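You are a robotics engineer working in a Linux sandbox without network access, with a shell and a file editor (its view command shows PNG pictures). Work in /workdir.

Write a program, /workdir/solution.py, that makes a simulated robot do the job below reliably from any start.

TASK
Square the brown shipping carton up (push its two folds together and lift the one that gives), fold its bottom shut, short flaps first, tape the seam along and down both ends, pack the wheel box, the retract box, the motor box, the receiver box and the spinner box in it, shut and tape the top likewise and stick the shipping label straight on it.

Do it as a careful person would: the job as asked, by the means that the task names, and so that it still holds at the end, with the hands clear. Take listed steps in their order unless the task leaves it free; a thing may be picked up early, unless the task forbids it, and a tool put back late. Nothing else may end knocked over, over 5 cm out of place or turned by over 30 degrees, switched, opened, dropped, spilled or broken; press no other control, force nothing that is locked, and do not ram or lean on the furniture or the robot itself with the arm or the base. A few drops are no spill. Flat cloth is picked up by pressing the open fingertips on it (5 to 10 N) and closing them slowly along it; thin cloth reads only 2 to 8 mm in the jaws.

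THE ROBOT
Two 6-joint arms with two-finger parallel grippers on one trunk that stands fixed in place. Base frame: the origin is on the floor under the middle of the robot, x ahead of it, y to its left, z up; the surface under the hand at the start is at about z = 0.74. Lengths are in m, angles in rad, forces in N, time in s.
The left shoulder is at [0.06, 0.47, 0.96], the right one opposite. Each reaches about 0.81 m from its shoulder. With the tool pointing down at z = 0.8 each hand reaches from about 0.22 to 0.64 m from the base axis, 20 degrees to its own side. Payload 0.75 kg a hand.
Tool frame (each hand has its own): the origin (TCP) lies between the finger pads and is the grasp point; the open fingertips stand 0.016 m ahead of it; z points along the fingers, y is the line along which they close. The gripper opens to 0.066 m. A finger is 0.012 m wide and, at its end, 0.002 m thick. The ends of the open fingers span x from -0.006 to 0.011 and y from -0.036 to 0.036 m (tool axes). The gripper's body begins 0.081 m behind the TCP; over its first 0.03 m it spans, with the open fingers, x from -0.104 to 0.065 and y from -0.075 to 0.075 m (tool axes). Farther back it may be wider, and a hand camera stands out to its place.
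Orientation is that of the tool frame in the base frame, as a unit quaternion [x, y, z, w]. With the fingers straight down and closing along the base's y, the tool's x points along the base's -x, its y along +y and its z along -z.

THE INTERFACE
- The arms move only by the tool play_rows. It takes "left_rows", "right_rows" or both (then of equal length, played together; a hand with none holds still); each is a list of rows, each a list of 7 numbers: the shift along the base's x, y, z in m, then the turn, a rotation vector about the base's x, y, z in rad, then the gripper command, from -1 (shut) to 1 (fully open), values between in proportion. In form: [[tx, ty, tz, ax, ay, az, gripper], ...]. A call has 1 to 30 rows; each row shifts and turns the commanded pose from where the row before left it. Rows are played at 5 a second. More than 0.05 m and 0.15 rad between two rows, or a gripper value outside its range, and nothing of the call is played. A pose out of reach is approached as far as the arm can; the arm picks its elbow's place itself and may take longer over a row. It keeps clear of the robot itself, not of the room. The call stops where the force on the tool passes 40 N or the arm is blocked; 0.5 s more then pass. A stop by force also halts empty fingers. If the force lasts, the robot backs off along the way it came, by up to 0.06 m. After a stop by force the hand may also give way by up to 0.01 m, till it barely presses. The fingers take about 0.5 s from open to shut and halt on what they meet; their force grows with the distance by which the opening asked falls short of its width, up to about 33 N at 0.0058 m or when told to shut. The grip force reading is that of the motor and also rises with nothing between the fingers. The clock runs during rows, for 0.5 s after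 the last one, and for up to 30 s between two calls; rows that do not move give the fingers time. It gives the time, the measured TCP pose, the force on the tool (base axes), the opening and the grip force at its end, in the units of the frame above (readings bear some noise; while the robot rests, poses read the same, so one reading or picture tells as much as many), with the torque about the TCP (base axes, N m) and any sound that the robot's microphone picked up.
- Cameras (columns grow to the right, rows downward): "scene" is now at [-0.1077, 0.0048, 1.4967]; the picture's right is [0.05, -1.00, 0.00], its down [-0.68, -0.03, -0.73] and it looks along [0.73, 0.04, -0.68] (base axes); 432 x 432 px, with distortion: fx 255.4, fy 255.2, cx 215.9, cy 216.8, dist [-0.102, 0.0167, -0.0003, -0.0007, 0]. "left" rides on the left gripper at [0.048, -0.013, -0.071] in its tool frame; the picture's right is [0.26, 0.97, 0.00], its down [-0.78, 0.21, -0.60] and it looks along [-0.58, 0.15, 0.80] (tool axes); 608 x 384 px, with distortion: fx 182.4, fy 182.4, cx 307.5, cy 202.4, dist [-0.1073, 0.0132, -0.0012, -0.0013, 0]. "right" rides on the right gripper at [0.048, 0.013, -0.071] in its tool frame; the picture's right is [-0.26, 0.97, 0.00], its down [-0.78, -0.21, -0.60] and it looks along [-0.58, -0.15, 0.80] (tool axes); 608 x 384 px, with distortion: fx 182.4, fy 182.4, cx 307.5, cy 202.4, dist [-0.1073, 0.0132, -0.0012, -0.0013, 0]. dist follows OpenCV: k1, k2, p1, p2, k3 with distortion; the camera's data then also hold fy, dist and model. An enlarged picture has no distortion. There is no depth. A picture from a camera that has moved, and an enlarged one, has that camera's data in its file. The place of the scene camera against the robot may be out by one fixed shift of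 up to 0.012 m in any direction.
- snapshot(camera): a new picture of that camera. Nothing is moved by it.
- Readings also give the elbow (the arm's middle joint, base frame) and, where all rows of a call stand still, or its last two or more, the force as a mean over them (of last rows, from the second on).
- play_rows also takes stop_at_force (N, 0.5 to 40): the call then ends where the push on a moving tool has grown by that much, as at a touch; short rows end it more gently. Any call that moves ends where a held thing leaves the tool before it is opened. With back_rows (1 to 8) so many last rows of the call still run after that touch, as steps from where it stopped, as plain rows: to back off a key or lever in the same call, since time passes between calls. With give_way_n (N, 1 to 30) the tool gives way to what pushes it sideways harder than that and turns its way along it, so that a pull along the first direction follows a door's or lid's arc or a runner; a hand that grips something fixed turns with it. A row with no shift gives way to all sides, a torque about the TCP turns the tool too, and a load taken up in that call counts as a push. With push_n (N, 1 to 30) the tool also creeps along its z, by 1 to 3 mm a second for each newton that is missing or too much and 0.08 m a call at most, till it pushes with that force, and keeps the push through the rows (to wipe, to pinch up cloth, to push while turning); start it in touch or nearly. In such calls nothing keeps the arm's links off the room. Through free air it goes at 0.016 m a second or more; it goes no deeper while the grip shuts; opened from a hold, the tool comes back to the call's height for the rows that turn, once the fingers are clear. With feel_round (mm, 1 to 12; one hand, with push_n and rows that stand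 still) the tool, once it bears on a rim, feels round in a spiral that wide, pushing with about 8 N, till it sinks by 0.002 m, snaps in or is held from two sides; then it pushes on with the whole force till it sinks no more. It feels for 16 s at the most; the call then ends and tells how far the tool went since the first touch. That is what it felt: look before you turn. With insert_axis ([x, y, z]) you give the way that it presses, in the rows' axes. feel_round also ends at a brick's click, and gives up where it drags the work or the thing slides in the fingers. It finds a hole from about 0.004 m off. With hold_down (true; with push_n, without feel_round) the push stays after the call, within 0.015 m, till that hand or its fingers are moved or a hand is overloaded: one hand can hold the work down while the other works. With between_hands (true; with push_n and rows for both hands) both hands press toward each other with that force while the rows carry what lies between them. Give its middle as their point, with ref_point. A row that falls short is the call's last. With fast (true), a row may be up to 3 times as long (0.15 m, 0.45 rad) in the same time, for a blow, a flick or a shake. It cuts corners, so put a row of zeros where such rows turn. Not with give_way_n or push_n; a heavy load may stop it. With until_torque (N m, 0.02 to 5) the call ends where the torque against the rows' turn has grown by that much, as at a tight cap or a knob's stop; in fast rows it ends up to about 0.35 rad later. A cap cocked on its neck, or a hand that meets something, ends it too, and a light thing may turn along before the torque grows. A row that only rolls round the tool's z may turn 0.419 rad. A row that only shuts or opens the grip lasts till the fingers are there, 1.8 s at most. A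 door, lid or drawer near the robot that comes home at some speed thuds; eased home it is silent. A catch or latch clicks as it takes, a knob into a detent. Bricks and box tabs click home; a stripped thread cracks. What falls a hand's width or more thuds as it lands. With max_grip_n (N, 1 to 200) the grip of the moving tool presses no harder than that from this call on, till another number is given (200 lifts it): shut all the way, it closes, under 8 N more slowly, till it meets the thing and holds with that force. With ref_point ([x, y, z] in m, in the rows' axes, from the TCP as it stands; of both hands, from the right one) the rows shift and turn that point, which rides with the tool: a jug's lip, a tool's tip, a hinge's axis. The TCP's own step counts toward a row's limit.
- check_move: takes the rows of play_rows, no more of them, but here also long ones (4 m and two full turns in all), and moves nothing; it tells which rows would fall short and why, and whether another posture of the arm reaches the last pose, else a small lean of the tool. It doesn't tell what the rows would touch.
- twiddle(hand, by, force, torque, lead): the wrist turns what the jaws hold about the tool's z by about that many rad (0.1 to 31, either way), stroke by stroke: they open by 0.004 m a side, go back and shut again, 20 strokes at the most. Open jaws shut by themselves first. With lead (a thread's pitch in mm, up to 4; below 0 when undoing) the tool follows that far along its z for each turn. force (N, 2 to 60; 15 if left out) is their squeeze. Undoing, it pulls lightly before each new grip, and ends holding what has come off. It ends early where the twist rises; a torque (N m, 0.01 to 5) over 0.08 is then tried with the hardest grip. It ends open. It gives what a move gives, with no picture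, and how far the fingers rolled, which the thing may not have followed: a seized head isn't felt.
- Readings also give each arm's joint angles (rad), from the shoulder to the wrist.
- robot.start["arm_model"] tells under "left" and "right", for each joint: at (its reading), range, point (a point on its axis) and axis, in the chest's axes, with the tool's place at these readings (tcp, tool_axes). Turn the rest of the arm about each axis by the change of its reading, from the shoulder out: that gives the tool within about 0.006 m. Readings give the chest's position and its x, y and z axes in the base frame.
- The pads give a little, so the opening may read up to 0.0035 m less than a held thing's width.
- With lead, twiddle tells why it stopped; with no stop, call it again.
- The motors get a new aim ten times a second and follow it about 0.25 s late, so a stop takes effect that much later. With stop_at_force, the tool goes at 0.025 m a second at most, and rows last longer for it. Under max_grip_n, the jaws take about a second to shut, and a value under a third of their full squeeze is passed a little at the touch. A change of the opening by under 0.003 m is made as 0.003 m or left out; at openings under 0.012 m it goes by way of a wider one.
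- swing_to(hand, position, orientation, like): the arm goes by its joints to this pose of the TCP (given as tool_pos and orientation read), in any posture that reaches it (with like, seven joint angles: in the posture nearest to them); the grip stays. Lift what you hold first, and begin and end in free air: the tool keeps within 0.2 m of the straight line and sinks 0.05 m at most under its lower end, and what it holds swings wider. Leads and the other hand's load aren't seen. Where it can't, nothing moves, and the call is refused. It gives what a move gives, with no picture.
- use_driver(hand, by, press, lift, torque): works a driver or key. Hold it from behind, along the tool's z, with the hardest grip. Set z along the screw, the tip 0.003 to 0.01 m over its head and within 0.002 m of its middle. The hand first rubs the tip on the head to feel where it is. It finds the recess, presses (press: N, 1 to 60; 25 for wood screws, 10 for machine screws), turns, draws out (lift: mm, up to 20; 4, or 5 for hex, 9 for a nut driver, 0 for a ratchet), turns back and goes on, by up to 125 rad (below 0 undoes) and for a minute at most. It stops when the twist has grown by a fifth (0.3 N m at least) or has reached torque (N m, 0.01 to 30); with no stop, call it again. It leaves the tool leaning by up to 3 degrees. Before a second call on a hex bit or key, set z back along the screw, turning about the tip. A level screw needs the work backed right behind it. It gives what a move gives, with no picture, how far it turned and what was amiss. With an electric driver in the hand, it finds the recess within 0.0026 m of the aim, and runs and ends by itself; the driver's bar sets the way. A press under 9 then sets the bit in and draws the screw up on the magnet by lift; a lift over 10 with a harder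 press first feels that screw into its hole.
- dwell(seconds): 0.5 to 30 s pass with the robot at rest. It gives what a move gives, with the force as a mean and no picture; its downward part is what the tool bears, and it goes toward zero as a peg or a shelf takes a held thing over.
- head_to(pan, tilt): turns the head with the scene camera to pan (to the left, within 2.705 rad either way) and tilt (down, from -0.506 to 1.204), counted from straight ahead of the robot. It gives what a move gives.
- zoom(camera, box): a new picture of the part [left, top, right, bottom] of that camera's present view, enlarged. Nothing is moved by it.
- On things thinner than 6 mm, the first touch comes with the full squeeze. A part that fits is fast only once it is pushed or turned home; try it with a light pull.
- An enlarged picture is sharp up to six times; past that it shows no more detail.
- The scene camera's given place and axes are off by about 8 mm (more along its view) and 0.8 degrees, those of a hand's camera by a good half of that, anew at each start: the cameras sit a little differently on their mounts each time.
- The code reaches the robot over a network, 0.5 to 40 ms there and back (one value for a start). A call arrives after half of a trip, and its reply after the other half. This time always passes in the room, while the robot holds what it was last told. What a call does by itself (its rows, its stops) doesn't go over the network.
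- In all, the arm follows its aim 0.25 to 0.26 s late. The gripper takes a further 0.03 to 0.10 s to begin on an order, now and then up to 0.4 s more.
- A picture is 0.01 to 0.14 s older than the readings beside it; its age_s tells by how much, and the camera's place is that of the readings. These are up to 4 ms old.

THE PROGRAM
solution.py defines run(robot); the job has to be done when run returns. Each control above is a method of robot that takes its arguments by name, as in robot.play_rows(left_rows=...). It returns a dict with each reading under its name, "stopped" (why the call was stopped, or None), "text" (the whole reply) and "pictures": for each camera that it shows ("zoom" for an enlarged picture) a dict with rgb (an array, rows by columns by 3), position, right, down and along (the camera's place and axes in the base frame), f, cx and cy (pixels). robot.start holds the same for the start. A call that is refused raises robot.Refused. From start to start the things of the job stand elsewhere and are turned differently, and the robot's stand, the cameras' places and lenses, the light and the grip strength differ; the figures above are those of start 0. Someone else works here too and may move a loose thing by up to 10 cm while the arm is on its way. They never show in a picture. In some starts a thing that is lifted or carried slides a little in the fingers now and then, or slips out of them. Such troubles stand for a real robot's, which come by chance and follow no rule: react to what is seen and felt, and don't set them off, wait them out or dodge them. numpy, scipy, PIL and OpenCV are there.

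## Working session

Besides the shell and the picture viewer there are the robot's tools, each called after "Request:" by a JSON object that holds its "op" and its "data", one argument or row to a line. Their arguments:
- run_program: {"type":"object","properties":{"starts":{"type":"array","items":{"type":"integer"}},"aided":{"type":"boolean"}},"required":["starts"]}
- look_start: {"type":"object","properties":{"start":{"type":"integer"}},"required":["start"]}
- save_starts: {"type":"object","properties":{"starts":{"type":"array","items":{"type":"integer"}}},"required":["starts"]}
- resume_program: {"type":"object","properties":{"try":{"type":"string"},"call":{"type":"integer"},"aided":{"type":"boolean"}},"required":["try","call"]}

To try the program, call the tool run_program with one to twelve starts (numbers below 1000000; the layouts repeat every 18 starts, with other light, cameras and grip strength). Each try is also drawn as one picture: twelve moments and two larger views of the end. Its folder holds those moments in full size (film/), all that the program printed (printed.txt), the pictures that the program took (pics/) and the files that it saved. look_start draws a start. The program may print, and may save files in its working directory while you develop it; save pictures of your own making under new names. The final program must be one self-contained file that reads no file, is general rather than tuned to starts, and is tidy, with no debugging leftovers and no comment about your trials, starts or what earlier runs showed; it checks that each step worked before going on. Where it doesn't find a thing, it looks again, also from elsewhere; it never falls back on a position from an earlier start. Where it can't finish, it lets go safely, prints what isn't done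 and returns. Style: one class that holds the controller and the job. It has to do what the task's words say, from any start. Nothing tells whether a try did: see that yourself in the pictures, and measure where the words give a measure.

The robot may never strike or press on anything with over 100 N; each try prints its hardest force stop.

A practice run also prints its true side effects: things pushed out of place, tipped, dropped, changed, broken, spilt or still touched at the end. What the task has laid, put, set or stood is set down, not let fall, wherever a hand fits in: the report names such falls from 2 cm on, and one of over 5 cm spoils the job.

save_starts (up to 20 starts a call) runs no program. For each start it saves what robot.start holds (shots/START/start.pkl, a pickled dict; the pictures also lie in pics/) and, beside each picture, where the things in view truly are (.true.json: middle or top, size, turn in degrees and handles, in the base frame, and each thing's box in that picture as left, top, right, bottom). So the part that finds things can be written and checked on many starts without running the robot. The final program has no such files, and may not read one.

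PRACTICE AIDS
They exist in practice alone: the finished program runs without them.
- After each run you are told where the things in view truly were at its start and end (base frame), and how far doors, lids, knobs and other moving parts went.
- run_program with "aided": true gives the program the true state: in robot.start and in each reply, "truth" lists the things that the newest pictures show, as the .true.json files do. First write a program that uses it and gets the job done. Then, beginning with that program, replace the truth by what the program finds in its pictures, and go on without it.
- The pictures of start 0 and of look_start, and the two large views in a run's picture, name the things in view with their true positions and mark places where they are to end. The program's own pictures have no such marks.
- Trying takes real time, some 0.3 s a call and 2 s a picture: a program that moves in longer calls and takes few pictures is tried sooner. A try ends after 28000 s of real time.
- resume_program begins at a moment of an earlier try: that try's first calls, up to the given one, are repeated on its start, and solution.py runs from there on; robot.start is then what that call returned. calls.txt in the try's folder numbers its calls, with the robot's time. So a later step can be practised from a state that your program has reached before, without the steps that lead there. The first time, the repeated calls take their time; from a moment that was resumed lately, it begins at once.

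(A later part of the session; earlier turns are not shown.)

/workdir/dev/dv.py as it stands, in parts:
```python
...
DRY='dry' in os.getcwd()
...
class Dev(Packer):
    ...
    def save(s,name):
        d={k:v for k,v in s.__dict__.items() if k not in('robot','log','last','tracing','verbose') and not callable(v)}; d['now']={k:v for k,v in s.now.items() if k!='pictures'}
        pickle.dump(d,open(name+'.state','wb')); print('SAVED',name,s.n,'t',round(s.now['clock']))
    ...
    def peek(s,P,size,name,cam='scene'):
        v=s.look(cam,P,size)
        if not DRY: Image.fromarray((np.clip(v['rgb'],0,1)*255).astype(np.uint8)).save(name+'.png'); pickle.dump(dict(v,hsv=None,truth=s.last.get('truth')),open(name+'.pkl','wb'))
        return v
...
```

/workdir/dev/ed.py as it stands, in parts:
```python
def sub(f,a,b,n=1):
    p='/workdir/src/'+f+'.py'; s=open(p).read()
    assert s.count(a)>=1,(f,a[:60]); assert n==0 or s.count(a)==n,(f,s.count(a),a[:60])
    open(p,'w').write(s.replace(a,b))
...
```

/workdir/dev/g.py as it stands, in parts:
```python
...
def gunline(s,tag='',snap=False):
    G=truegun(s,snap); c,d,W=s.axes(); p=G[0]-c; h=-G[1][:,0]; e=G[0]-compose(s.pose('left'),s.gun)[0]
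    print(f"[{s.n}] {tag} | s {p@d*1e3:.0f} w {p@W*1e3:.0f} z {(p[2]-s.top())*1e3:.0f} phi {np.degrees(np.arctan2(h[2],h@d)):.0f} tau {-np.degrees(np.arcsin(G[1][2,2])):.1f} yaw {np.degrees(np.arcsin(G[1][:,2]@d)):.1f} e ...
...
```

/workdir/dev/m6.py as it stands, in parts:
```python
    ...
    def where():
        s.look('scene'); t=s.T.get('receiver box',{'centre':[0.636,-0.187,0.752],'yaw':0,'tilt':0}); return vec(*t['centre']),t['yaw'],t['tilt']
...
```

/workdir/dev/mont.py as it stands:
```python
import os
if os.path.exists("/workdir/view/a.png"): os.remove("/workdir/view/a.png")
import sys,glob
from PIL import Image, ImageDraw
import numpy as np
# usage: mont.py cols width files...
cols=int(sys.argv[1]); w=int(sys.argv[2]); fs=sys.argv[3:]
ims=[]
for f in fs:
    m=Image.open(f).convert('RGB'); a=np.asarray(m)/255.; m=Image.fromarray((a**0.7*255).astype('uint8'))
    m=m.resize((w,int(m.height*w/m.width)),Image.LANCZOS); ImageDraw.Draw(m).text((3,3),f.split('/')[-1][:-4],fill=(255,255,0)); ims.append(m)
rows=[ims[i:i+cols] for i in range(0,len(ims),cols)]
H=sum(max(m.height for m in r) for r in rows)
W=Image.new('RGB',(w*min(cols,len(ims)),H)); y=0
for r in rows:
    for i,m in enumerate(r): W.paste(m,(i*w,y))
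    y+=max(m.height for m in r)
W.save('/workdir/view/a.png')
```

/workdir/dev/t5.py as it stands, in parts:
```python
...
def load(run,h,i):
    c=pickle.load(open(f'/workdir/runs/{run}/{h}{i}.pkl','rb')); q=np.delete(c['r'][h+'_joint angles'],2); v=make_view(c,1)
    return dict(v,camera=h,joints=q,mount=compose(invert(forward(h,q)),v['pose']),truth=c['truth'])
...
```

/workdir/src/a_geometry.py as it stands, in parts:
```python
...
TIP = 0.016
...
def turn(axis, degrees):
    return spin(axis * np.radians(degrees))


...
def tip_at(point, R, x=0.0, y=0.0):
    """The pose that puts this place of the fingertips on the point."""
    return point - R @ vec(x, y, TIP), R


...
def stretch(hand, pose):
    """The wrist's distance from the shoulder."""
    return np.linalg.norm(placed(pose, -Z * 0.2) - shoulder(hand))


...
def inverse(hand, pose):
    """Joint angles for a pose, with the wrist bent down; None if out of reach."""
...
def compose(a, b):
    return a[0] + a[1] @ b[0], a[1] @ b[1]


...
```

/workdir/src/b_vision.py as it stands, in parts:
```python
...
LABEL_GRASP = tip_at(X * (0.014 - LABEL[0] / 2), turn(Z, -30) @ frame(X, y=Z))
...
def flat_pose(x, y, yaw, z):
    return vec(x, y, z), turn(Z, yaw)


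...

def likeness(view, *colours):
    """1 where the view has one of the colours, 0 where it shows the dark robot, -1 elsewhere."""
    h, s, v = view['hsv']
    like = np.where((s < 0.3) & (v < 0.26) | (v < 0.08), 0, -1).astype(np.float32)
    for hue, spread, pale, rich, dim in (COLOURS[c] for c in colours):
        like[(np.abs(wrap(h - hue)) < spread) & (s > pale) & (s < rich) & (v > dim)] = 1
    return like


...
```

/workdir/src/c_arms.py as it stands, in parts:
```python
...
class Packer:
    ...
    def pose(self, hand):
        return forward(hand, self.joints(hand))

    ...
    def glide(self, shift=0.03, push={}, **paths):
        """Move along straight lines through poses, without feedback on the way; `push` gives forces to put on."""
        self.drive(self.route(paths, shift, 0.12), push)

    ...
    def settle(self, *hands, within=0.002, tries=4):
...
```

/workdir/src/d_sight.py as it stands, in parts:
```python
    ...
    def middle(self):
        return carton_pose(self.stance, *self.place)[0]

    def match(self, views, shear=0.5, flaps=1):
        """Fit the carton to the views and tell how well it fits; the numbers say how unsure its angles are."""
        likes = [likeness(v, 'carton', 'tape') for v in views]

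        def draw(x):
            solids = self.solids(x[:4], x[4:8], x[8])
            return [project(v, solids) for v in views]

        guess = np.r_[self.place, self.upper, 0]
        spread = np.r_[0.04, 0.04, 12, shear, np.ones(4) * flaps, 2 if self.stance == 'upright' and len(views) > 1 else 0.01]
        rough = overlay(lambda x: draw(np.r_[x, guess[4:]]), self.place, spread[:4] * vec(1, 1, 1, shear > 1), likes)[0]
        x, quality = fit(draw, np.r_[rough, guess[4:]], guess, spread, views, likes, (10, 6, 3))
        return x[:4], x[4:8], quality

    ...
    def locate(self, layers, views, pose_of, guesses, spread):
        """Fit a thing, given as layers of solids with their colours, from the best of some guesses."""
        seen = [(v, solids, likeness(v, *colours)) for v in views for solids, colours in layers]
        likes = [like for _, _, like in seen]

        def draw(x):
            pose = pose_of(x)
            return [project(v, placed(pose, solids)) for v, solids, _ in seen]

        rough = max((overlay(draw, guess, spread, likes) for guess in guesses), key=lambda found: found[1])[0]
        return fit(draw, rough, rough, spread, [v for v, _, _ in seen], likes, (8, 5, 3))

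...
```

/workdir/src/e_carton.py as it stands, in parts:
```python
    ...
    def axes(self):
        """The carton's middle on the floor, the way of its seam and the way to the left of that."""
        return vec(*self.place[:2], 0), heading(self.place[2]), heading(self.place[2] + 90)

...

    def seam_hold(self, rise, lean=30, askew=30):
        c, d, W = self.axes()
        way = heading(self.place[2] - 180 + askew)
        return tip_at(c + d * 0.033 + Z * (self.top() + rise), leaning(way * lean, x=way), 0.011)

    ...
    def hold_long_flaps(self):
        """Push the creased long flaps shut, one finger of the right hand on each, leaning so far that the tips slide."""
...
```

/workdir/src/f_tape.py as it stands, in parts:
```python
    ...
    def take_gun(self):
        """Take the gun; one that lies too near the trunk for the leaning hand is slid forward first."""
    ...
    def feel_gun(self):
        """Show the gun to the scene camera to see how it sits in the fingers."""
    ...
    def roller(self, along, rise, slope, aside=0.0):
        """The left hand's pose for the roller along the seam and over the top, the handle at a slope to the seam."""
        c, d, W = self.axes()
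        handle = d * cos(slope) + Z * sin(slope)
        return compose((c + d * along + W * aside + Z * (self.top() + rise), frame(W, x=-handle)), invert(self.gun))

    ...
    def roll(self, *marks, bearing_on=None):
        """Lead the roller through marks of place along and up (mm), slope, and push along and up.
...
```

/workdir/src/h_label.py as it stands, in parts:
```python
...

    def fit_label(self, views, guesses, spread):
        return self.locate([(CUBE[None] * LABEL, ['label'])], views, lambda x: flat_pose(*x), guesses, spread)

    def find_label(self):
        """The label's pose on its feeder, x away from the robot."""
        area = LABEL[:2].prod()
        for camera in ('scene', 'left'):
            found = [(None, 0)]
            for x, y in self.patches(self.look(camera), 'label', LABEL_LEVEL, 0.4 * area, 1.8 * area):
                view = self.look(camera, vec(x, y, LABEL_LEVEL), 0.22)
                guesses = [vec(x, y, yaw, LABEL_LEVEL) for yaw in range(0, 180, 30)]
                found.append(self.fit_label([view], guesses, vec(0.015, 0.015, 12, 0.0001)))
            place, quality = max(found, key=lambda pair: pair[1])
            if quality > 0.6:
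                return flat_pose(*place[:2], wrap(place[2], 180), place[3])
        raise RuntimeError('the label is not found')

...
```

```bash
cd /workdir; for f in mk.sh whole.sh ed.py dv.py full.py n4.py sh.sh lg.py lr.py g.py p1.py; do echo "### $f"; cat dev/$f; done
```

```text
### mk.sh
#!/bin/bash
# usage: mk.sh main.py [state]   builds the dev solution and dry-runs it
cd /workdir; cat src/[a-y]_*.py dev/dv.py dev/g.py "$1" > solution.py; python3 dev/dry.py $2
### whole.sh
#!/bin/bash
cd /workdir; cat dev/p1.py dev/full.py > dev/m8.py; printf 'def main(robot,S):\n    s=Dev(robot); S.append(s); job(s)\n' >> dev/m8.py;  bash dev/mk.sh dev/m8.py | grep -v 'left q'
### ed.py
def sub(f,a,b,n=1):
    p='/workdir/src/'+f+'.py'; s=open(p).read()
    assert s.count(a)>=1,(f,a[:60]); assert n==0 or s.count(a)==n,(f,s.count(a),a[:60])
    open(p,'w').write(s.replace(a,b))
def cut(f,a,b,new):
    p='/workdir/src/'+f+'.py'; s=open(p).read(); i=s.index(a); j=s.index(b,i+1) if b else len(s)
    open(p,'w').write(s[:i]+new+s[j:])
### dv.py

import os, pickle, traceback, time
from PIL import Image
np.set_printoptions(precision=3, suppress=True, linewidth=200)
DRY='dry' in os.getcwd()
def variant(): return int(os.getcwd().split('start')[-1].split('_')[0].split('/')[0])//18
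def I(v,k=1): return ','.join(f'{x*k:.0f}' for x in v)
def _drawn(view,drawing):
    o=(np.clip(view['rgb'],0,1)*255).astype(np.uint8).copy()
    for s in drawing: cv2.polylines(o,[cv2.convexHull((np.clip(s,-1e4,1e4)*16).astype(np.int32))],True,(0,255,0),1,cv2.LINE_AA,4)
    return o
_fit=fit; _K=[0]; LASTQ=[1]
def fit(draw,x,guess,spread,views,likes,reaches):
    if DRY: return guess.copy(),1.0
    x,q=_fit(draw,x,guess,spread,views,likes,reaches); _K[0]+=1; LASTQ[0]=q
    ims=[_drawn(v,d) for v,d in list(zip(views,draw(x)))[:3]]
    Image.fromarray(np.hstack([cv2.resize(m,(m.shape[1]*384//m.shape[0],384)) for m in ims])).save(f'fit{_K[0]:03d}.jpg',quality=90)
    return x,q
if DRY: overlay=lambda draw,guess,spread,likes:(guess.copy(),1)
class Dev(Packer):
    def __init__(s,robot,state=None,n=0):
        s.n=n; s.log=[]; s.v={}; s.last=robot.start; s.T={}; s.verbose=False; s.tracing=''
        Packer.__init__(s,robot)
        if state:
            if '_start' not in state: state=state.replace('/','_start%s/'%('5' if DRY else os.getcwd().split('start')[-1].split('_')[0]))
            d=pickle.load(open('/workdir/runs/'+state+'.state','rb')); now=s.now; s.__dict__.update(d); s.now=s.now if DRY else now
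    def call(s,name,**k):
        r=Packer.call(s,name,**k); s.heard+='rip snap' if DRY else ''; s.n+=1; s.last=r
        if r.get('truth'): s.T.update({t['name'].replace('brown shipping carton ',''):dict(t,n=s.n) for t in r['truth']})
        if name=='play_rows': s.log.append((s.n,dict(s.aim),dict(s.goal),{k:v for k,v in r.items() if k not in('pictures','text','truth')}))
        ex=[l for l in r['text'].split('\n') if not l.startswith(('stops so far','clock','left_','right_','chest','head pan','left joints allow','right joints allow','picture','zoom','camera')) and 'times; it has' not in l and l.strip() not in ('','taken')]
        if ex and name not in('zoom','snapshot'): print(f'  <{s.n} {name}>',' / '.join(ex).replace('out of reach, approached as far as the arm can','OOR')[:200])
        if s.tracing and name=='play_rows':
            s.show('',[h for h in HANDS if h+'_rows' in k])
            if s.tracing!='-': s.flaps(only=s.tracing,snap=True)
        return r
    def save(s,name):
        d={k:v for k,v in s.__dict__.items() if k not in('robot','log','last','tracing','verbose') and not callable(v)}; d['now']={k:v for k,v in s.now.items() if k!='pictures'}
        pickle.dump(d,open(name+'.state','wb')); print('SAVED',name,s.n,'t',round(s.now['clock']))
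    def show(s,tag='',hands=HANDS):
        o=f'[{s.n}] {tag}'
        for h in hands:
            m=s.miss(h); o+=f' | {h[0]} p {I(s.pose(h)[0],1e3)} e {I(m[:3],1e3)} r {I(np.degrees(m[3:]))}'+(f' T {I(s.trim[h],1e3)}' if abs(s.trim[h]).max()>0.03 else '')+f' g {s.gap(h)*1e3:.0f}'
        print(o)
    def peek(s,P,size,name,cam='scene'):
        v=s.look(cam,P,size)
        if not DRY: Image.fromarray((np.clip(v['rgb'],0,1)*255).astype(np.uint8)).save(name+'.png'); pickle.dump(dict(v,hsv=None,truth=s.last.get('truth')),open(name+'.pkl','wb'))
        return v
    def true_carton(s):
        ok=lambda k:k in s.T and s.T[k]['n']>=s.n-2
        for a,b in(('front wall','back wall'),('left wall','right wall')):
            if ok(a) and ok(b): return f" true {I((vec(*s.T[a]['centre'])+s.T[b]['centre'])/2,1e3)} yaw {s.T.get('inside',{}).get('yaw',0)+180:.0f}"
        return f" in {I(s.T['inside']['top'],1e3)} yaw {s.T['inside']['yaw']+180:.0f}" if ok('inside') else ''
    def flaps(s,tag='',snap=False,only='flap'):
        if snap: s.look('scene')
        o='   '+str(tag)+':'
        for k,t in sorted(s.T.items()):
            if 'now' in t and (only in k or k=='left wall') and (abs(t['now'])>2 or k=='front bottom flap') and t['n']>=s.n-3: o+=' '+''.join(w[0] if w!='back' else 'k' for w in k.split())+f"={t['now']:.0f}"
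        print(o+s.true_carton())
    def survey(s,cameras=CAMERAS,**k):
        try: return Packer.survey(s,cameras,**k)
        finally: s.flaps(f'[{s.n}] f{_K[0]} see{len(cameras)} q{LASTQ[0]:.2f} {I(s.place*vec(1e3,1e3,1,1))} u {I(s.upper)}')
    def balance(s,v): return v if DRY else Packer.balance(s,v)
    def adjust(s,v):
        q=Packer.adjust(s,v); print('calib',round(q,2),I(s.place*vec(1e3,1e3,1,1)),'|',' | '.join(I(s.bias[h],1e3) for h in HANDS),'|',I(s.slip['scene'],1e3),s.true_carton()); return q
    def roll(s,*marks,**k):
        for m in marks:
            r=Packer.roll(s,m,**k)
            if s.verbose: gunline(s,I(m),True)
        return r
    def thing(s,name,tag=''):
        t=s.T.get(name); print('   ',tag,name,{k:v for k,v in t.items() if k in('centre','top','yaw','tilt')} if t else None); return t
def run(robot):
    S=[]
    try: main(robot,S)
    except Exception: print(('DRY ' if DRY else '')+traceback.format_exc()[-(900 if DRY else 500):])
    if S and not DRY: pickle.dump(S[0].log,open('log2.pkl','wb'))
    print(' '*3000)
### full.py
STEPS=['calibrate','slide_flat','pop_open','stand_up','twist_square','start_short_flaps','fold_short_flaps','carry','crease_long_flaps','hold_long_flaps','tape_seam','turn_over','flare_long_flaps','stow_box','fold_top','stick_label']
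def wrapstep(name):
    f=getattr(Dev,name)
    def g(s,*a,**k):
        r=f(s,*a,**k); s.v['k']=s.v.get('k',0)+1
        if name=='stow_box': boxline(s,a[0],'stowed')
        if name=='stick_label': labline(s,'end')
        if name=='calibrate' and variant()==1: s.peek(vec(0.75,0,0.87),0.4,'leaflet')
        if name in('tape_seam','stick_label'): s.peek(s.middle(),0.4,f'{name}{s.v["k"]}')
        s.save(f'{s.v["k"]:02d}{name.split("_")[0]}'); return r
    setattr(Dev,name,g)
for _n in STEPS: wrapstep(_n)
def job(s,first=0,last=9):
    for step in [s.calibrate,s.square_up,s.shut_bottom,s.seal,s.turn_over,s.pack,s.fold_top,s.seal,s.stick_label][first:last]: step()
    print('ALL DONE')
if DRY:
    Dev.span=lambda s:(0.41 if s.jaws['left']<0 and s.target('right')[0][2]<0.82 else 0.39); _i=Dev.insist
    Dev.insist=lambda s,a,d,f:a(); Dev.taped=lambda s:True
    _tw=Dev.pop_open
### n4.py
def main(robot,S):
    k=int(os.environ.get('K',0)) if DRY else int(os.getcwd().split('start')[-1])
    if k==0:
        s=Dev(robot,'074_start0/04stand',89); S.append(s)
        s.twist_square(); s.save('tw'); s.tracing='bottom'; s.start_short_flaps(); s.tracing=''; s.fold_short_flaps(); s.bring_to_tape_place(); s.crease_long_flaps(); s.hold_long_flaps(); s.save('hold')
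    else:
        s=Dev(robot,f'074_start{k}/09hold',168-(k==12)); S.append(s)
        if DRY: Dev.find_gun=lambda s,c:(vec(0.4955,0.28,0.769),np.eye(3))
        f=s.tape_far_end
        def g(): s.save('far'); s.verbose=True; f()
        s.tape_far_end=g
        s.tape_seam(); s.peek(s.middle(),0.4,'end'); print(s.taped()); s.thing('red tape gun'); farpeek(s,'far')
### sh.sh
#!/bin/bash
for r in "$@"; do echo "== $r"; grep -v '^ *$' /workdir/runs/$r/printed.txt | grep -v "${SKIP:-see1}" | grep -v '^ *[~^]*$\|^  File\|^    [a-z]\|^Traceback' | cut -c1-${W:-170} | sed 's/ tau.*err/ err/; s/<[0-9]* play_rows> heard://' | awk '/^  +(rip|snap|thud|click)/{printf "%s =>",$0; next}{print}' | tr -s ' '; done
### lg.py
exec(open('/workdir/src/a_geometry.py').read())
import pickle,sys,glob
run,a,b=sys.argv[1],int(sys.argv[2]),int(sys.argv[3])
st=sorted(glob.glob(f'/workdir/runs/{sys.argv[4] if len(sys.argv)>4 else run}/*.state'))
if st: bias=pickle.load(open(st[0],'rb'))['bias']
else:
    l=[l for l in open(f'/workdir/runs/{run}/printed.txt') if l.startswith('calib')][-1].split('|')
    bias={h:np.array(eval(l[i+1]))/1e3 for i,h in enumerate(HANDS)}
I=lambda v,k=1:','.join(f'{x*k:.0f}' for x in v)
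for n,aim,goal,r in pickle.load(open(f'/workdir/runs/{run}/log2.pkl','rb')):
    if a<=n<=b:
        o=str(n)
        for h in HANDS:
            p,R=forward(h,np.delete(r[h+'_joint angles'],2)+bias[h]); g,G=forward(h,goal[h]); tip=p+R[:,2]*TIP
            o+=f" | {h[0]} {I(tip,1e3)} e {I(tip-g-G[:,2]*TIP,1e3)} r {I(np.degrees(rotvec_of(R@G.T)))} F {I(r[h+'_contact_force'])} g{r[h+'_finger_gap']*1e3:.0f}"
        print(o)
### lr.py
import sys,pickle,numpy as np,runpy,os
r,st,a,b=sys.argv[1],sys.argv[2],int(sys.argv[3]),int(sys.argv[4])
G={}; exec(open('/workdir/src/a_geometry.py').read(),G); globals().update(G)
S=pickle.load(open(f'/workdir/runs/{r}/{st}.state','rb')); L=pickle.load(open(f'/workdir/runs/{r}/log2.pkl','rb'))
c=vec(*S['place'][:2],0.9307 if S['stance']!='upright' else 0.847); d=heading(S['place'][2]); W=heading(S['place'][2]+90)
def f(P):
    g=compose(P,S['gun']); p=g[0]-c; h=-g[1][:,0]
    return f"{p@d*1e3:.0f} {p@W*1e3:.0f} {p[2]*1e3:.0f} phi {np.degrees(np.arctan2(h[2],h@d)):.0f} tau {-np.degrees(np.arcsin(g[1][2,2])):.0f}"
for n,aim,goal,now in L:
    if a<=n<=b:
        q=np.delete(now['left_joint angles'],2)+S['bias']['left']
        print(n,'at',f(forward('left',q)),'| goal',f(forward('left',goal['left'])),'| F',np.round(now['left_contact_force']).astype(int),'g',round(now['left_finger_gap']*1e3))
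### g.py
def truegun(s,snap=True):
    """Gun frame from the truth."""
    if snap: s.look('scene')
    t=s.T.get('red tape gun'); G=compose(s.pose('left'),s.gun)
    if DRY or not t or t['n']<s.n-1: return G
    def res(v):
        R=spin(v)@G[1]; hx=np.hypot(*R[:2,0])
        return np.r_[(R@vec(-0.094,-0.017,0)-vec(*t['handles'][0])+t['centre'])/0.0004,(np.degrees(np.arccos(R[2,2]))-t['tilt'])/0.3,wrap(bearing(R[:,0])-t['yaw'])/0.3*min(1,hx*2)]
    R=spin(least_squares(res,np.zeros(3)).x)@G[1]; return vec(*t['centre'])+R@vec(0.1415,-0.0505,0),R
def gunline(s,tag='',snap=False):
    G=truegun(s,snap); c,d,W=s.axes(); p=G[0]-c; h=-G[1][:,0]; e=G[0]-compose(s.pose('left'),s.gun)[0]
    print(f"[{s.n}] {tag} | s {p@d*1e3:.0f} w {p@W*1e3:.0f} z {(p[2]-s.top())*1e3:.0f} phi {np.degrees(np.arctan2(h[2],h@d)):.0f} tau {-np.degrees(np.arcsin(G[1][2,2])):.1f} yaw {np.degrees(np.arcsin(G[1][:,2]@d)):.1f} err {I([e@d,e@W,e[2]],1e3)} g {s.gap('left')*1e3:.0f}")
if DRY:
    Dev.find_gun=lambda s,c:(vec(0.595,0.28,0.769),np.eye(3)); _g=Dev.gap; Dev.gap=lambda s,h:0.022 if s.jaws[h]<-0.9 else _g(s,h)
def runno(): return 0 if DRY else int(os.getcwd().split('/')[-1][:3])
if DRY: FRICTION=FRICTION*0
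def farpeek(s,name):
    c,d,W=s.axes(); s.travel(left=(c+d*0.22+W*0.02+Z*(s.top()+0.03),leaning(W*15,x=d))); s.peek(c+d*0.124+Z*(s.top()-0.03),0.2,name,'left'); s.park('left')
### p1.py
def boxline(s,name,tag='',snap=True):
    if snap: s.look('scene')
    t=s.T.get(name+' box')
    if not t: return
    c,d,W=s.axes(); p=vec(*t['centre'])
    print(f"[{s.n}] {tag} {name} {I(p,1e3)} yaw {t['yaw']} tilt {t['tilt']} | s,w {I([(p-c)@d,(p-c)@W],1e3)} age {s.n-t['n']} g {s.gap('right')*1e3:.0f} hand {I(s.pose('right')[0],1e3)} e {I(s.miss('right')[:3],1e3)} T {I(s.trim['right'],1e3)}")
_fb=Dev.fit_box
def fb(s,name,view,g,sp):
    x,q=_fb(s,name,view,g,sp); t=s.T.get(name+' box')
    if t: print(f"   f{_K[0]} {name} {view['camera']} q{q:.2f} err {I(x[:2]-t['centre'][:2],1e3)} {wrap(x[2]-t['yaw'],90):.0f} z {(x[3]-t['centre'][2])*1e3:.0f}")
    return x,q
Dev.fit_box=fb
if DRY:
    exec(open('/workdir/dev/q2.py').read().split('\n',1)[1].split("if __name")[0].replace('import json','import json,glob')); L=layout(5); L['receiver'][0]=0.5
    Dev.find_box=lambda s,n:np.r_[L[n],TABLE+BOXES[n][2]/2]; Dev.gap=lambda s,h:(0.05 if h=="right" else 0.022) if s.jaws[h]<0 else 0.066; BOXES={k:np.r_[v[0],0.05,v[2]] for k,v in BOXES.items()}
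if DRY: Dev.find_label=lambda s:flat_pose(0.52,0.465,0,0.815)
def labline(s,tag=''):
    s.look('scene'); t=s.T.get('shipping label'); c,d,W=s.axes()
    if t: p=vec(*t['centre'])-c; print(f"[{s.n}] {tag} label s,w,z {I([p@d,p@W,p[2]-s.top()],1e3)} yaw {wrap(t['yaw']+90-s.place[2],180):.0f} tilt {t['tilt']} ft {t.get('foot_top_z')} age {s.n-t['n']} e {I(s.miss('left')[:3],1e3)} F {I(s.now['left_contact_force'])}")
```

```bash
cd /workdir; bash dev/sh.sh 084_start23 | tail -15; ls runs/084_start23 | head -80 | tr '\n' ' '; python3 - <<'E'
import json,glob
for k in (5,0,3,8):
    f=glob.glob(f'/workdir/shots/{k}/pics/*scene*.true.json')
    if f:
        d=json.load(open(f[0]))
        T=d if isinstance(d,list) else d.get('things',d)
        for t in T:
            if 'label' in t['name'] or 'gun' in t['name']: print(k,t)
E
```

```text
SAVED 18stow 491 t 574
 [558] f59 see3 q0.88 368,53,38,90 u 55,91,49,90: ktf=45 ftf=53 lbf=90 ltf=88 lw=91 in 372,48,748 yaw 38
SAVED 19fold 558 t 652
SAVED 20hold 569 t 663
 rip => rip => rip => rip => rip => rip, rip => rip, rip => rip => rip => rip => snap, rip => snap => [625] f65 see3 q0.79 369,51,38,90 u 93,95,88,94: ktf=90 ftf=90 lbf=90 ltf=90 lw=91 in 372,48,748 yaw 38
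SAVED 21tape 626 t 754
 <631 play_rows> the left forearm leant on something, up to 15 N
 <632 play_rows> the left forearm leant on something, up to 17 N
 <633 play_rows> the left forearm leant on something, up to 15 N
 <634 play_rows> the left forearm leant on something, up to 15 N
 <635 play_rows> the left forearm leant on something, up to 16 N
 <636 play_rows> the left forearm leant on something, up to 16 N
 <638 play_rows> stopped in row 1 (left hand): the arm was blocked (hand on something outside); the commanded pose is now the measured one
 "solution.py", line 1430, in take_label
RuntimeError: a move was cut short (stopped in row 1 (left hand): the arm was blocked (hand on something outside); the commanded pose is now the measured one)
01calibrate.state 02pop.state 03stand.state 04twist.state 05start.state 06fold.state 07carry.state 08crease.state 09hold.state 10tape.state 11turn.state 12carry.state 13flare.state 14stow.state 15stow.state 16stow.state 17stow.state 18stow.state 19fold.state 20hold.state 21tape.state calls.txt film film.png fit001.jpg fit002.jpg fit003.jpg fit004.jpg fit005.jpg fit006.jpg fit007.jpg fit008.jpg fit009.jpg fit010.jpg fit011.jpg fit012.jpg fit013.jpg fit014.jpg fit015.jpg fit016.jpg fit017.jpg fit018.jpg fit019.jpg fit020.jpg fit021.jpg fit022.jpg fit023.jpg fit024.jpg fit025.jpg fit026.jpg fit027.jpg fit028.jpg fit029.jpg fit030.jpg fit031.jpg fit032.jpg fit033.jpg fit034.jpg fit035.jpg fit036.jpg fit037.jpg fit038.jpg fit039.jpg fit040.jpg fit041.jpg fit042.jpg fit043.jpg fit044.jpg fit045.jpg fit046.jpg fit047.jpg fit048.jpg fit049.jpg fit050.jpg fit051.jpg fit052.jpg fit053.jpg fit054.jpg fit055.jpg fit056.jpg 5 {'name': 'shipping label', 'centre': [0.52, 0.465, 0.815], 'size': [0.076, 0.114, 0.0], 'yaw': -90.0, 'tilt': 0, 'foot_top_z':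 [0.814, 0.816], 'box': [85, 185, 112, 207]}
5 {'name': 'red tape gun', 'centre': [0.454, 0.33, 0.769], 'size': [0.307, 0.125, 0.058], 'yaw': 0.0, 'tilt': 0, 'foot_top_z': [0.74, 0.798], 'handles': [[0.36, 0.313, 0.769]], 'box': [115, 190, 152, 254]}
5 {'name': 'label feeder', 'centre': [0.546, 0.465, 0.777], 'size': [0.12, 0.118, 0.075], 'yaw': -90.0, 'tilt': 0, 'foot_top_z': [0.74, 0.815], 'box': [83, 180, 124, 212]}
0 {'name': 'shipping label', 'centre': [0.515, 0.472, 0.815], 'size': [0.076, 0.114, 0.0], 'yaw': -88.0, 'tilt': 0, 'foot_top_z': [0.814, 0.816], 'box': [83, 224, 113, 246]}
0 {'name': 'red tape gun', 'centre': [0.454, 0.33, 0.769], 'size': [0.307, 0.125, 0.058], 'yaw': 0.0, 'tilt': 0, 'foot_top_z': [0.74, 0.798], 'handles': [[0.36, 0.313, 0.769]], 'box': [117, 226, 159, 297]}
3 {'name': 'shipping label', 'centre': [0.563, 0.472, 0.815], 'size': [0.076, 0.114, 0.0], 'yaw': -92.0, 'tilt': 0, 'foot_top_z': [0.814, 0.816], 'box': [101, 152, 126, 172]}
3 {'name': 'red tape gun', 'centre': [0.53, 0.314, 0.769], 'size': [0.307, 0.125, 0.058], 'yaw': 2.0, 'tilt': 0, 'foot_top_z': [0.74, 0.798], 'handles': [[0.437, 0.293, 0.769]], 'box': [136, 146, 169, 207]}
8 {'name': 'shipping label', 'centre': [0.503, 0.481, 0.815], 'size': [0.076, 0.114, 0.0], 'yaw': -91.0, 'tilt': 0, 'foot_top_z': [0.814, 0.816], 'box': [100, 181, 124, 200]}
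```

```bash
cd /workdir; python3 dev/lg.py 084_start23 626 640 | cut -c1-100; python3 - <<'E'
exec(open('/workdir/src/a_geometry.py').read()+open('/workdir/src/b_vision.py').read())
np.set_printoptions(precision=3,suppress=True)
lay=flat_pose(0.52,0.465,0,0.815)
def hand(back, rise=0.0):
    p, R = compose(lay, LABEL_GRASP)
    return tip_at(p + R @ Z * TIP - R @ Z * back + Z * rise, turn(R @ X, 12) @ R)
for a in ((0.045,0.12),(0.045,),(0,)):
    P=hand(*a); print(P[0],P[1][:,2],P[0]-0.2*P[1][:,2],inverse('left',P))
E
ls runs/084_start23/film; ls runs/084_start23/fit* | tail -3; tail -5 runs/084_start23/calls.txt | cut -c1-200
```

```text
630 | l 506,365,927 e -4,1,-8 r 0,1,-0 F -4,3,3 g27 | r 326,-382,1039 e -4,-2,-5 r -1,1,-0 F 3,0,-0 
631 | l 508,364,818 e -2,0,3 r 0,0,-0 F -8,6,15 g26 | r 325,-382,1039 e -5,-2,-5 r -1,1,-0 F 2,1,-0 
632 | l 511,362,818 e 1,-1,3 r 0,0,0 F -9,6,17 g25 | r 325,-382,1039 e -5,-2,-5 r -1,1,-0 F 2,1,0 g6
633 | l 511,362,818 e 1,-1,3 r 0,0,0 F -2,-3,17 g25 | r 325,-382,1039 e -5,-2,-5 r -1,1,-0 F 2,1,-0 
634 | l 511,362,817 e 1,-1,3 r -0,-0,0 F 0,-6,18 g25 | r 325,-382,1039 e -5,-2,-5 r -1,1,-0 F 1,1,1 
635 | l 511,362,817 e 2,-2,3 r -0,-1,-0 F 2,-7,20 g24 | r 325,-382,1039 e -5,-2,-5 r -1,1,-0 F 1,1,0
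636 | l 527,374,818 e -5,-28,3 r 0,-0,-4 F -7,-10,19 g24 | r 325,-382,1039 e -5,-2,-5 r -1,1,-0 F 2,
637 | l 528,375,817 e -4,-27,2 r 0,0,-3 F -17,-12,27 g24 | r 325,-382,1039 e -5,-2,-5 r -1,1,-0 F 2,
638 | l 529,376,819 e -3,-26,4 r 1,0,-4 F -2,-1,5 g26 | r 325,-382,1039 e -5,-2,-5 r -1,1,-0 F 1,1,2
[0.424 0.495 0.938] [ 0.847 -0.489 -0.208] [0.255 0.593 0.98 ] [-0.563  0.133  2.554  1.922  1.174  2.006]
[0.424 0.495 0.818] [ 0.847 -0.489 -0.208] [0.255 0.593 0.86 ] [-0.563  0.662  2.482  2.055  1.363  1.568]
[0.463 0.473 0.818] [ 0.847 -0.489 -0.208] [0.294 0.571 0.86 ] [-0.406  0.666  2.4    2.198  1.317  1.633]
00_0s.png
01_47s.png
02_84s.png
03_135s.png
04_194s.png
05_289s.png
06_398s.png
07_489s.png
08_528s.png
09_574s.png
10_663s.png
11_766s.png
runs/084_start23/fit064.jpg
runs/084_start23/fit065.jpg
runs/084_start23/fit066.jpg
634 761.7 s play_rows
635 762.4 s play_rows
636 763.9 s play_rows
637 764.6 s play_rows
638 765.7 s play_rows
```

```bash
cd /workdir; python3 dev/mont.py 2 500 runs/084_start23/fit066.jpg runs/084_start23/film/11_766s.png; python3 -c "
import pickle
d=pickle.load(open('/workdir/runs/084_start23/21tape.state','rb')); print(d['T']['shipping label'], d['T']['label feeder'])"
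```

```text
{'name': 'shipping label', 'centre': [0.52, 0.465, 0.815], 'size': [0.076, 0.114, 0.0], 'yaw': -90.0, 'tilt': 0, 'foot_top_z': [0.814, 0.816], 'n': 626} {'name': 'label feeder', 'centre': [0.546, 0.465, 0.777], 'size': [0.12, 0.118, 0.075], 'yaw': -90.0, 'tilt': 0, 'foot_top_z': [0.74, 0.815], 'n': 626}
```

View /workdir/view/a.png

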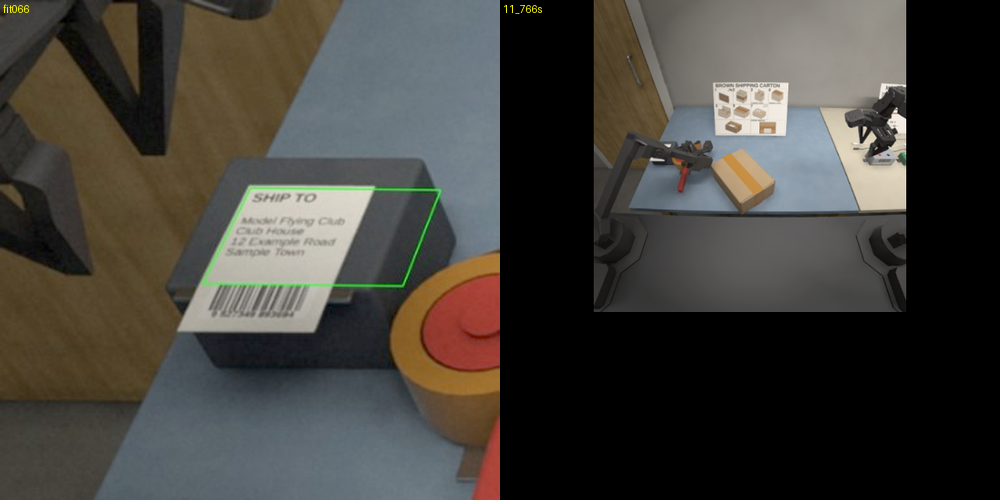

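```bash
cd /workdir; bash dev/sh.sh 084_start18 | tail -6; python3 dev/lg.py 084_start18 250 266; echo; python3 dev/lg.py 084_start23 246 268 | head -12;  for s in 19 22; do bash dev/sh.sh 084_start$s | tail -7; done; grep -n "" runs/084_start19/calls.txt | sed -n 180,230p | awk '{printf "%s %s, ",$1,$4}'
```

```text
SAVED 10hold 184 t 217
 rip => rip => snap, rip => rip => rip => rip, rip => rip, rip => rip => rip => snap => [249] f27 see3 q0.84 363,61,39,90 u 91,93,91,92: kbf=90 fbf=90 lbf=91 lw=90 rbf=91 in 363,61,921 yaw 39
SAVED 11tape 250 t 314
 <257 play_rows> stopped in row 4 (left hand): the held thing left the tool; the commanded pose is now the measured one
 thud =>1658, in job
RuntimeError: the carton is not lifted
252 | l 405,228,966 e -1,-0,-2 r 1,1,1 F 0,-1,2 g40 | r 319,-108,965 e 0,-2,-3 r -2,0,-1 F 1,0,3 g40
254 | l 403,214,858 e -2,-0,0 r 1,1,1 F 1,0,2 g40 | r 319,-98,857 e -3,-4,-1 r -2,0,-1 F -0,0,2 g40
255 | l 400,192,859 e -2,-0,1 r 1,1,1 F -3,5,2 g40 | r 320,-76,854 e -5,-4,-3 r -2,0,-0 F -5,-9,3 g38
256 | l 395,191,900 e -7,-2,2 r 1,2,0 F 8,14,-5 g40 | r 314,-72,890 e -11,-1,-8 r -3,1,1 F -6,-15,-8 g41
257 | l 400,159,966 e -0,3,-2 r 1,1,1 F -1,-0,-0 g38 | r 350,-114,962 e -10,2,-6 r -2,1,0 F -0,0,1 g41
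258 | l 367,121,971 e -33,-35,3 r -1,1,-5 F 5,-3,-1 g41 | r 338,-92,971 e -22,24,3 r 1,0,3 F -3,-3,2 g40

246 | l 397,151,969 e -3,-4,2 r -1,1,-0 F 5,15,2 g41 | r 343,-105,964 e -17,10,-3 r -0,-1,3 F -3,-16,4 g41
247 | l 398,149,968 e -2,-5,1 r -0,1,0 F 6,14,2 g41 | r 344,-103,964 e -16,12,-3 r -0,0,2 F -3,-13,2 g41
248 | l 400,148,970 e -1,-7,1 r -1,1,-0 F -1,14,2 g41 | r 348,-104,961 e -14,11,-5 r -0,0,2 F 3,-9,-6 g40
249 | l 398,146,973 e -4,-8,2 r -1,1,-1 F -1,15,5 g40 | r 352,-107,961 e -12,8,-6 r -1,1,3 F 4,-12,-8 g40
250 | l 394,144,974 e -7,-10,1 r -0,1,-2 F -2,17,4 g40 | r 359,-110,960 e -7,5,-8 r -1,1,2 F 5,-13,-8 g40
251 | l 389,143,974 e -9,-11,-0 r 0,0,-2 F -4,16,3 g40 | r 366,-114,965 e -0,2,-4 r -2,1,1 F 6,-14,-9 g40
252 | l 388,144,971 e -8,-11,-3 r 2,7,-2 F -1,1,-0 g40 | r 369,-115,968 e 2,1,-3 r -1,8,1 F -1,-1,-2 g40
253 | l 387,144,971 e -9,-11,-3 r 0,-0,-2 F 1,15,-1 g40 | r 367,-113,970 e 0,2,-1 r 0,-0,0 F 2,-14,1 g40
254 | l 385,144,969 e -9,-11,-4 r 1,0,-2 F 2,13,-0 g40 | r 365,-113,972 e -0,2,-1 r -0,-0,1 F 1,-14,2 g40
255 | l 384,145,930 e -10,-9,-3 r -0,0,-2 F 9,12,0 g41 | r 363,-112,935 e -3,3,2 r 1,0,1 F 0,-13,-8 g40
256 | l 383,146,891 e -12,-7,-2 r -0,1,-2 F 9,13,0 g41 | r 363,-112,895 e -2,2,2 r 1,0,1 F -6,-18,1 g41
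257 | l 381,148,859 e -13,-5,-3 r 0,2,-2 F 3,15,-0 g41 | r 362,-111,863 e -4,2,1 r 1,1,1 F -4,-18,2 g41
 [143] f19 see3 q0.84 361,66,41,89 u -5,96,-3,95: fbf=-1 lbf=89 lw=88 rbf=90 in 362,70,921 yaw 42
SAVED 08carry 143 t 178
 [170] f21 see3 q0.87 362,63,40,89 u 49,92,46,90: kbf=47 fbf=46 lbf=90 lw=88 in 365,66,921 yaw 41
SAVED 09crease 170 t 206
SAVED 10hold 180 t 217
", line 1649, in g
RuntimeError: the tape does not stick
 [145] f19 see3 q0.80 367,64,39,88 u -1,96,0,95: fbf=-0 lbf=92 lw=88 rbf=87 in 363,67,921 yaw 40
SAVED 08carry 145 t 175
 [171] f21 see3 q0.89 370,58,39,88 u 50,92,48,90: kbf=47 fbf=46 lbf=92 lw=88 in 366,60,921 yaw 40
SAVED 09crease 171 t 204
SAVED 10hold 181 t 215
", line 1649, in g
RuntimeError: the tape does not stick
180:180 zoom, 181:181 snapshot, 182:182 zoom, 183:183 play_rows, 184:184 snapshot, 185:185 zoom, 186:186 play_rows, 187:187 play_rows, 188:188 play_rows, 189:189 play_rows, 190:190 play_rows, 191:191 play_rows, 192:192 play_rows, 193:193 play_rows, 194:194 play_rows, 195:195 play_rows, 196:196 play_rows, 197:197 play_rows, 198:198 play_rows, 199:199 play_rows, 200:200 zoom, 201:201 play_rows, 202:202 play_rows, 203:203 play_rows, 204:204 play_rows, 205:205 play_rows, 206:206 play_rows, 207:207 play_rows, 208:208 play_rows, 209:209 zoom, 210:210 play_rows, 211:211 play_rows, 212:212 play_rows, 213:213 play_rows, 214:214 play_rows, 215:215 play_rows, 216:216 play_rows, 217:217 play_rows, 218:218 zoom, 219:219 play_rows, 220:220 play_rows, 221:221 play_rows, 222:222 play_rows, 223:223 play_rows, 224:224 play_rows, 225:225 play_rows, 226:226 play_rows, 227:227 zoom, 
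```

```bash
cd /workdir; python3 dev/lg.py 084_start19 201 209 | cut -c1-130;  python3 dev/lg.py 084_start22 200 212| cut -c1-130; echo; python3 dev/lg.py 084_start23 194 202| cut -c1-130; grep -n "rip" runs/084_start23/printed.txt | head -2; ls runs/084_start19/pics | tail -4;  ls runs/084_start19/film
```

```text
201 | l 174,-115,1053 e -6,-5,-4 r 0,1,-3 F 1,14,-9 g22 | r 388,87,934 e -4,-6,-2 r -1,1,-0 F -4,-5,18 g66
202 | l 180,-110,1056 e 0,0,-0 r -0,-0,0 F 0,14,-9 g22 | r 388,87,934 e -4,-6,-2 r -1,1,-0 F -4,-4,18 g66
203 | l 196,-103,1048 e 8,1,-7 r 1,-0,1 F -2,-21,1 g22 | r 388,87,934 e -4,-6,-2 r -1,1,-0 F -3,-5,18 g66
204 | l 196,-97,1049 e 0,0,-6 r 1,-0,0 F -2,-20,0 g22 | r 388,87,934 e -4,-6,-2 r -1,1,-0 F -3,-4,17 g66
205 | l 196,-97,1049 e -1,-1,-6 r 1,0,0 F -3,-19,-1 g22 | r 388,87,934 e -4,-6,-2 r -1,1,-0 F -3,-4,18 g66
206 | l 162,121,1155 e 2,-1,7 r -1,-0,0 F -0,-6,0 g22 | r 388,87,934 e -4,-6,-2 r -1,1,0 F -3,-4,18 g66
207 | l 381,328,1096 e -3,3,-1 r 1,3,0 F -0,-0,-3 g22 | r 388,87,934 e -4,-6,-2 r -1,1,0 F -2,-5,18 g66
208 | l 384,325,1097 e 0,0,-0 r -0,1,-0 F 8,1,-1 g22 | r 388,87,934 e -4,-6,-2 r -1,1,0 F -4,-4,18 g66
200 | l 185,-111,1054 e 2,-3,-4 r 0,-0,-0 F 0,-15,1 g22 | r 397,81,927 e -3,-7,-9 r -1,2,-0 F -2,-3,12 g66
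201 | l 184,-108,1051 e 0,-0,-7 r 1,-0,-0 F -0,-21,-0 g22 | r 397,81,927 e -3,-6,-8 r -1,2,-0 F -1,-3,13 g66
202 | l 195,-99,1051 e 3,2,-5 r 1,-0,0 F -3,-21,0 g22 | r 397,81,927 e -3,-6,-8 r -1,2,-0 F -2,-2,12 g66
203 | l 197,-96,1051 e 1,2,-5 r 1,0,1 F -2,-20,0 g22 | r 397,81,927 e -3,-6,-8 r -1,2,-0 F -2,-1,11 g66
204 | l 201,-94,1051 e 3,2,-6 r 1,0,1 F -4,-21,-1 g23 | r 397,81,927 e -3,-6,-8 r -1,2,-0 F -2,-2,12 g66
205 | l 168,128,1152 e 1,3,4 r -0,-0,0 F 0,-7,0 g22 | r 396,82,927 e -4,-6,-8 r -1,2,-0 F -2,-3,13 g66
206 | l 386,326,1092 e -8,1,-5 r 1,3,-0 F -2,-1,-4 g22 | r 396,82,927 e -4,-6,-8 r -1,2,-0 F -2,-2,13 g66
207 | l 392,324,1098 e -2,-1,1 r -0,-0,-0 F 4,1,-5 g22 | r 396,82,927 e -4,-6,-8 r -1,2,-0 F -2,-3,13 g66
209 | l 179,-112,1057 e -4,-3,-3 r 1,1,-2 F 0,16,-10 g22 | r 396,82,927 e -4,-6,-8 r -1,2,-0 F -1,-2,12 g66
210 | l 183,-109,1061 e 1,1,0 r 0,-0,0 F -0,3,-6 g22 | r 396,82,927 e -4,-6,-8 r -1,2,-0 F -2,-1,13 g66
211 | l 196,-101,1054 e 4,2,-4 r 1,-0,1 F -3,-17,-2 g22 | r 396,82,927 e -4,-6,-8 r -1,2,0 F -1,-2,11 g66
212 | l 197,-98,1054 e 1,1,-5 r 1,-0,1 F -3,-22,1 g22 | r 396,82,926 e -4,-6,-10 r -1,2,0 F 0,-1,12 g66

194 | l 192,-95,1082 e 1,-1,-3 r 0,-0,1 F -4,-6,-8 g22 | r 391,83,929 e -4,-6,-7 r -2,1,-0 F -2,-1,16 g66
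195 | l 208,-89,1102 e 16,4,3 r 1,-1,1 F 1,11,-8 g22 | r 391,83,929 e -4,-6,-7 r -2,1,-0 F -3,-2,16 g66
196 | l 218,-84,1126 e 23,7,9 r 2,-2,1 F 0,4,-8 g22 | r 391,83,929 e -4,-6,-7 r -2,1,-0 F -1,-3,15 g66
197 | l 231,-71,1122 e 11,-0,-1 r 1,-1,1 F 1,-16,1 g22 | r 391,83,929 e -4,-6,-7 r -2,1,-0 F -2,-2,16 g66
198 | l 239,-60,1110 e 7,1,-6 r 1,0,1 F 1,-13,5 g22 | r 390,84,929 e -5,-5,-7 r -2,1,0 F -3,-2,15 g66
199 | l 239,-60,1110 e 7,1,-6 r 1,0,1 F 1,-7,1 g22 | r 398,88,955 e 2,-1,-11 r -0,1,0 F -7,-11,-2 g66
200 | l 240,-59,1111 e 8,2,-5 r 1,1,1 F 1,-6,0 g22 | r 393,-9,930 e 1,-3,-7 r -2,0,-1 F 1,0,3 g0
201 | l 240,-59,1111 e 8,2,-6 r 1,1,1 F 2,-6,0 g22 | r 393,-5,932 e 0,1,-4 r -0,0,0 F 3,3,-0 g0
202 | l 240,-59,1111 e 8,2,-6 r 1,1,1 F 1,-6,-0 g22 | r 391,-6,931 e -1,-0,-5 r -0,1,0 F 8,10,-2 g0
29:  <192 play_rows> heard: rip
30:  <193 play_rows> heard: rip
247_zoom.json
247_zoom.png
257_zoom.json
257_zoom.png
00_0s.png
01_17s.png
02_36s.png
03_52s.png
04_71s.png
05_92s.png
06_117s.png
07_144s.png
08_169s.png
09_206s.png
10_245s.png
11_286s.png
```

```bash
cd /workdir; python3 - <<'E'
exec(open('dev/ed.py').read())
sub('d_sight','''        likes = [likeness(v, 'carton', 'tape') for v in views]
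''','''        likes = [likeness(v, 'carton', 'tape') for v in views]
        if self.stance == 'lying':
            shear, flaps = shear if shear > 1 else 0.01, 0.01
''')
sub('b_vision','''def likeness(view, *colours):
    """1 where the view has one of the colours, 0 where it shows the dark robot, -1 elsewhere."""
    h, s, v = view['hsv']
    like = np.where((s < 0.3) & (v < 0.26) | (v < 0.08), 0, -1).astype(np.float32)''','''def likeness(view, *colours, dark=0):
    """1 where the view has one of the colours, `dark` where the dark robot may hide them, -1 elsewhere."""
    h, s, v = view['hsv']
    like = np.where((s < 0.3) & (v < 0.26) | (v < 0.08), dark, -1).astype(np.float32)''')
sub('d_sight','guesses, spread):\n        """Fit a thing','guesses, spread, dark=0):\n        """Fit a thing')
sub('d_sight','likeness(v, *colours))','likeness(v, *colours, dark=dark))')
sub('h_label','lambda x: flat_pose(*x), guesses, spread)','lambda x: flat_pose(*x), guesses, spread, dark=-1)')
sub('h_label','for yaw in range(0, 180, 30)]','for yaw in (-30, 0, 30)]')
sub('e_carton','lean=30, askew=30','lean=36, askew=52')
E
cat > dev/n5.py <<'E'
def main(robot,S):
    s=Dev(robot,'084_start19/09crease' if not DRY else '084_start19/09crease',170); S.append(s)
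    s.hold_long_flaps(); s.save('hold'); s.take_gun(); s.feel_gun(); s.save('felt'); s.verbose=True; gunline(s,'felt',True)
    way_in = [s.roller(*mark) for mark in ((-0.1, 0.02, 85, 0.19), (-0.17, 0, 95, 0.12), (-0.16, -0.025, 104), (-0.15, -0.044, 111))]
    s.glide(left=way_in); s.settle('left', tries=2); s.heard=''; gunline(s,'in',True); s.save('in')
    for b,f in ((None,3),(0,3),(0,4.5),(0,6),(0,7.5)):
        print(s.roll((-136,-44,112,f,0),bearing_on=b), s.now['left_contact_force'], stretch('left',s.pose('left'))); s.flaps('',True)
        if 'rip' in s.heard: break
    s.peek(s.middle()-s.axes()[1]*0.13+Z*0.03,0.2,'stuck')
E
bash dev/mk.sh dev/n5.py 084_start19/09crease | tail -3
```

```text
DRY 180 left q [ 0.62  0.29  2.42 -1.84  0.38 -0.71] [ 0.58  0.18  2.35 -1.01  0.33 -1.58]
dry ok 196
```

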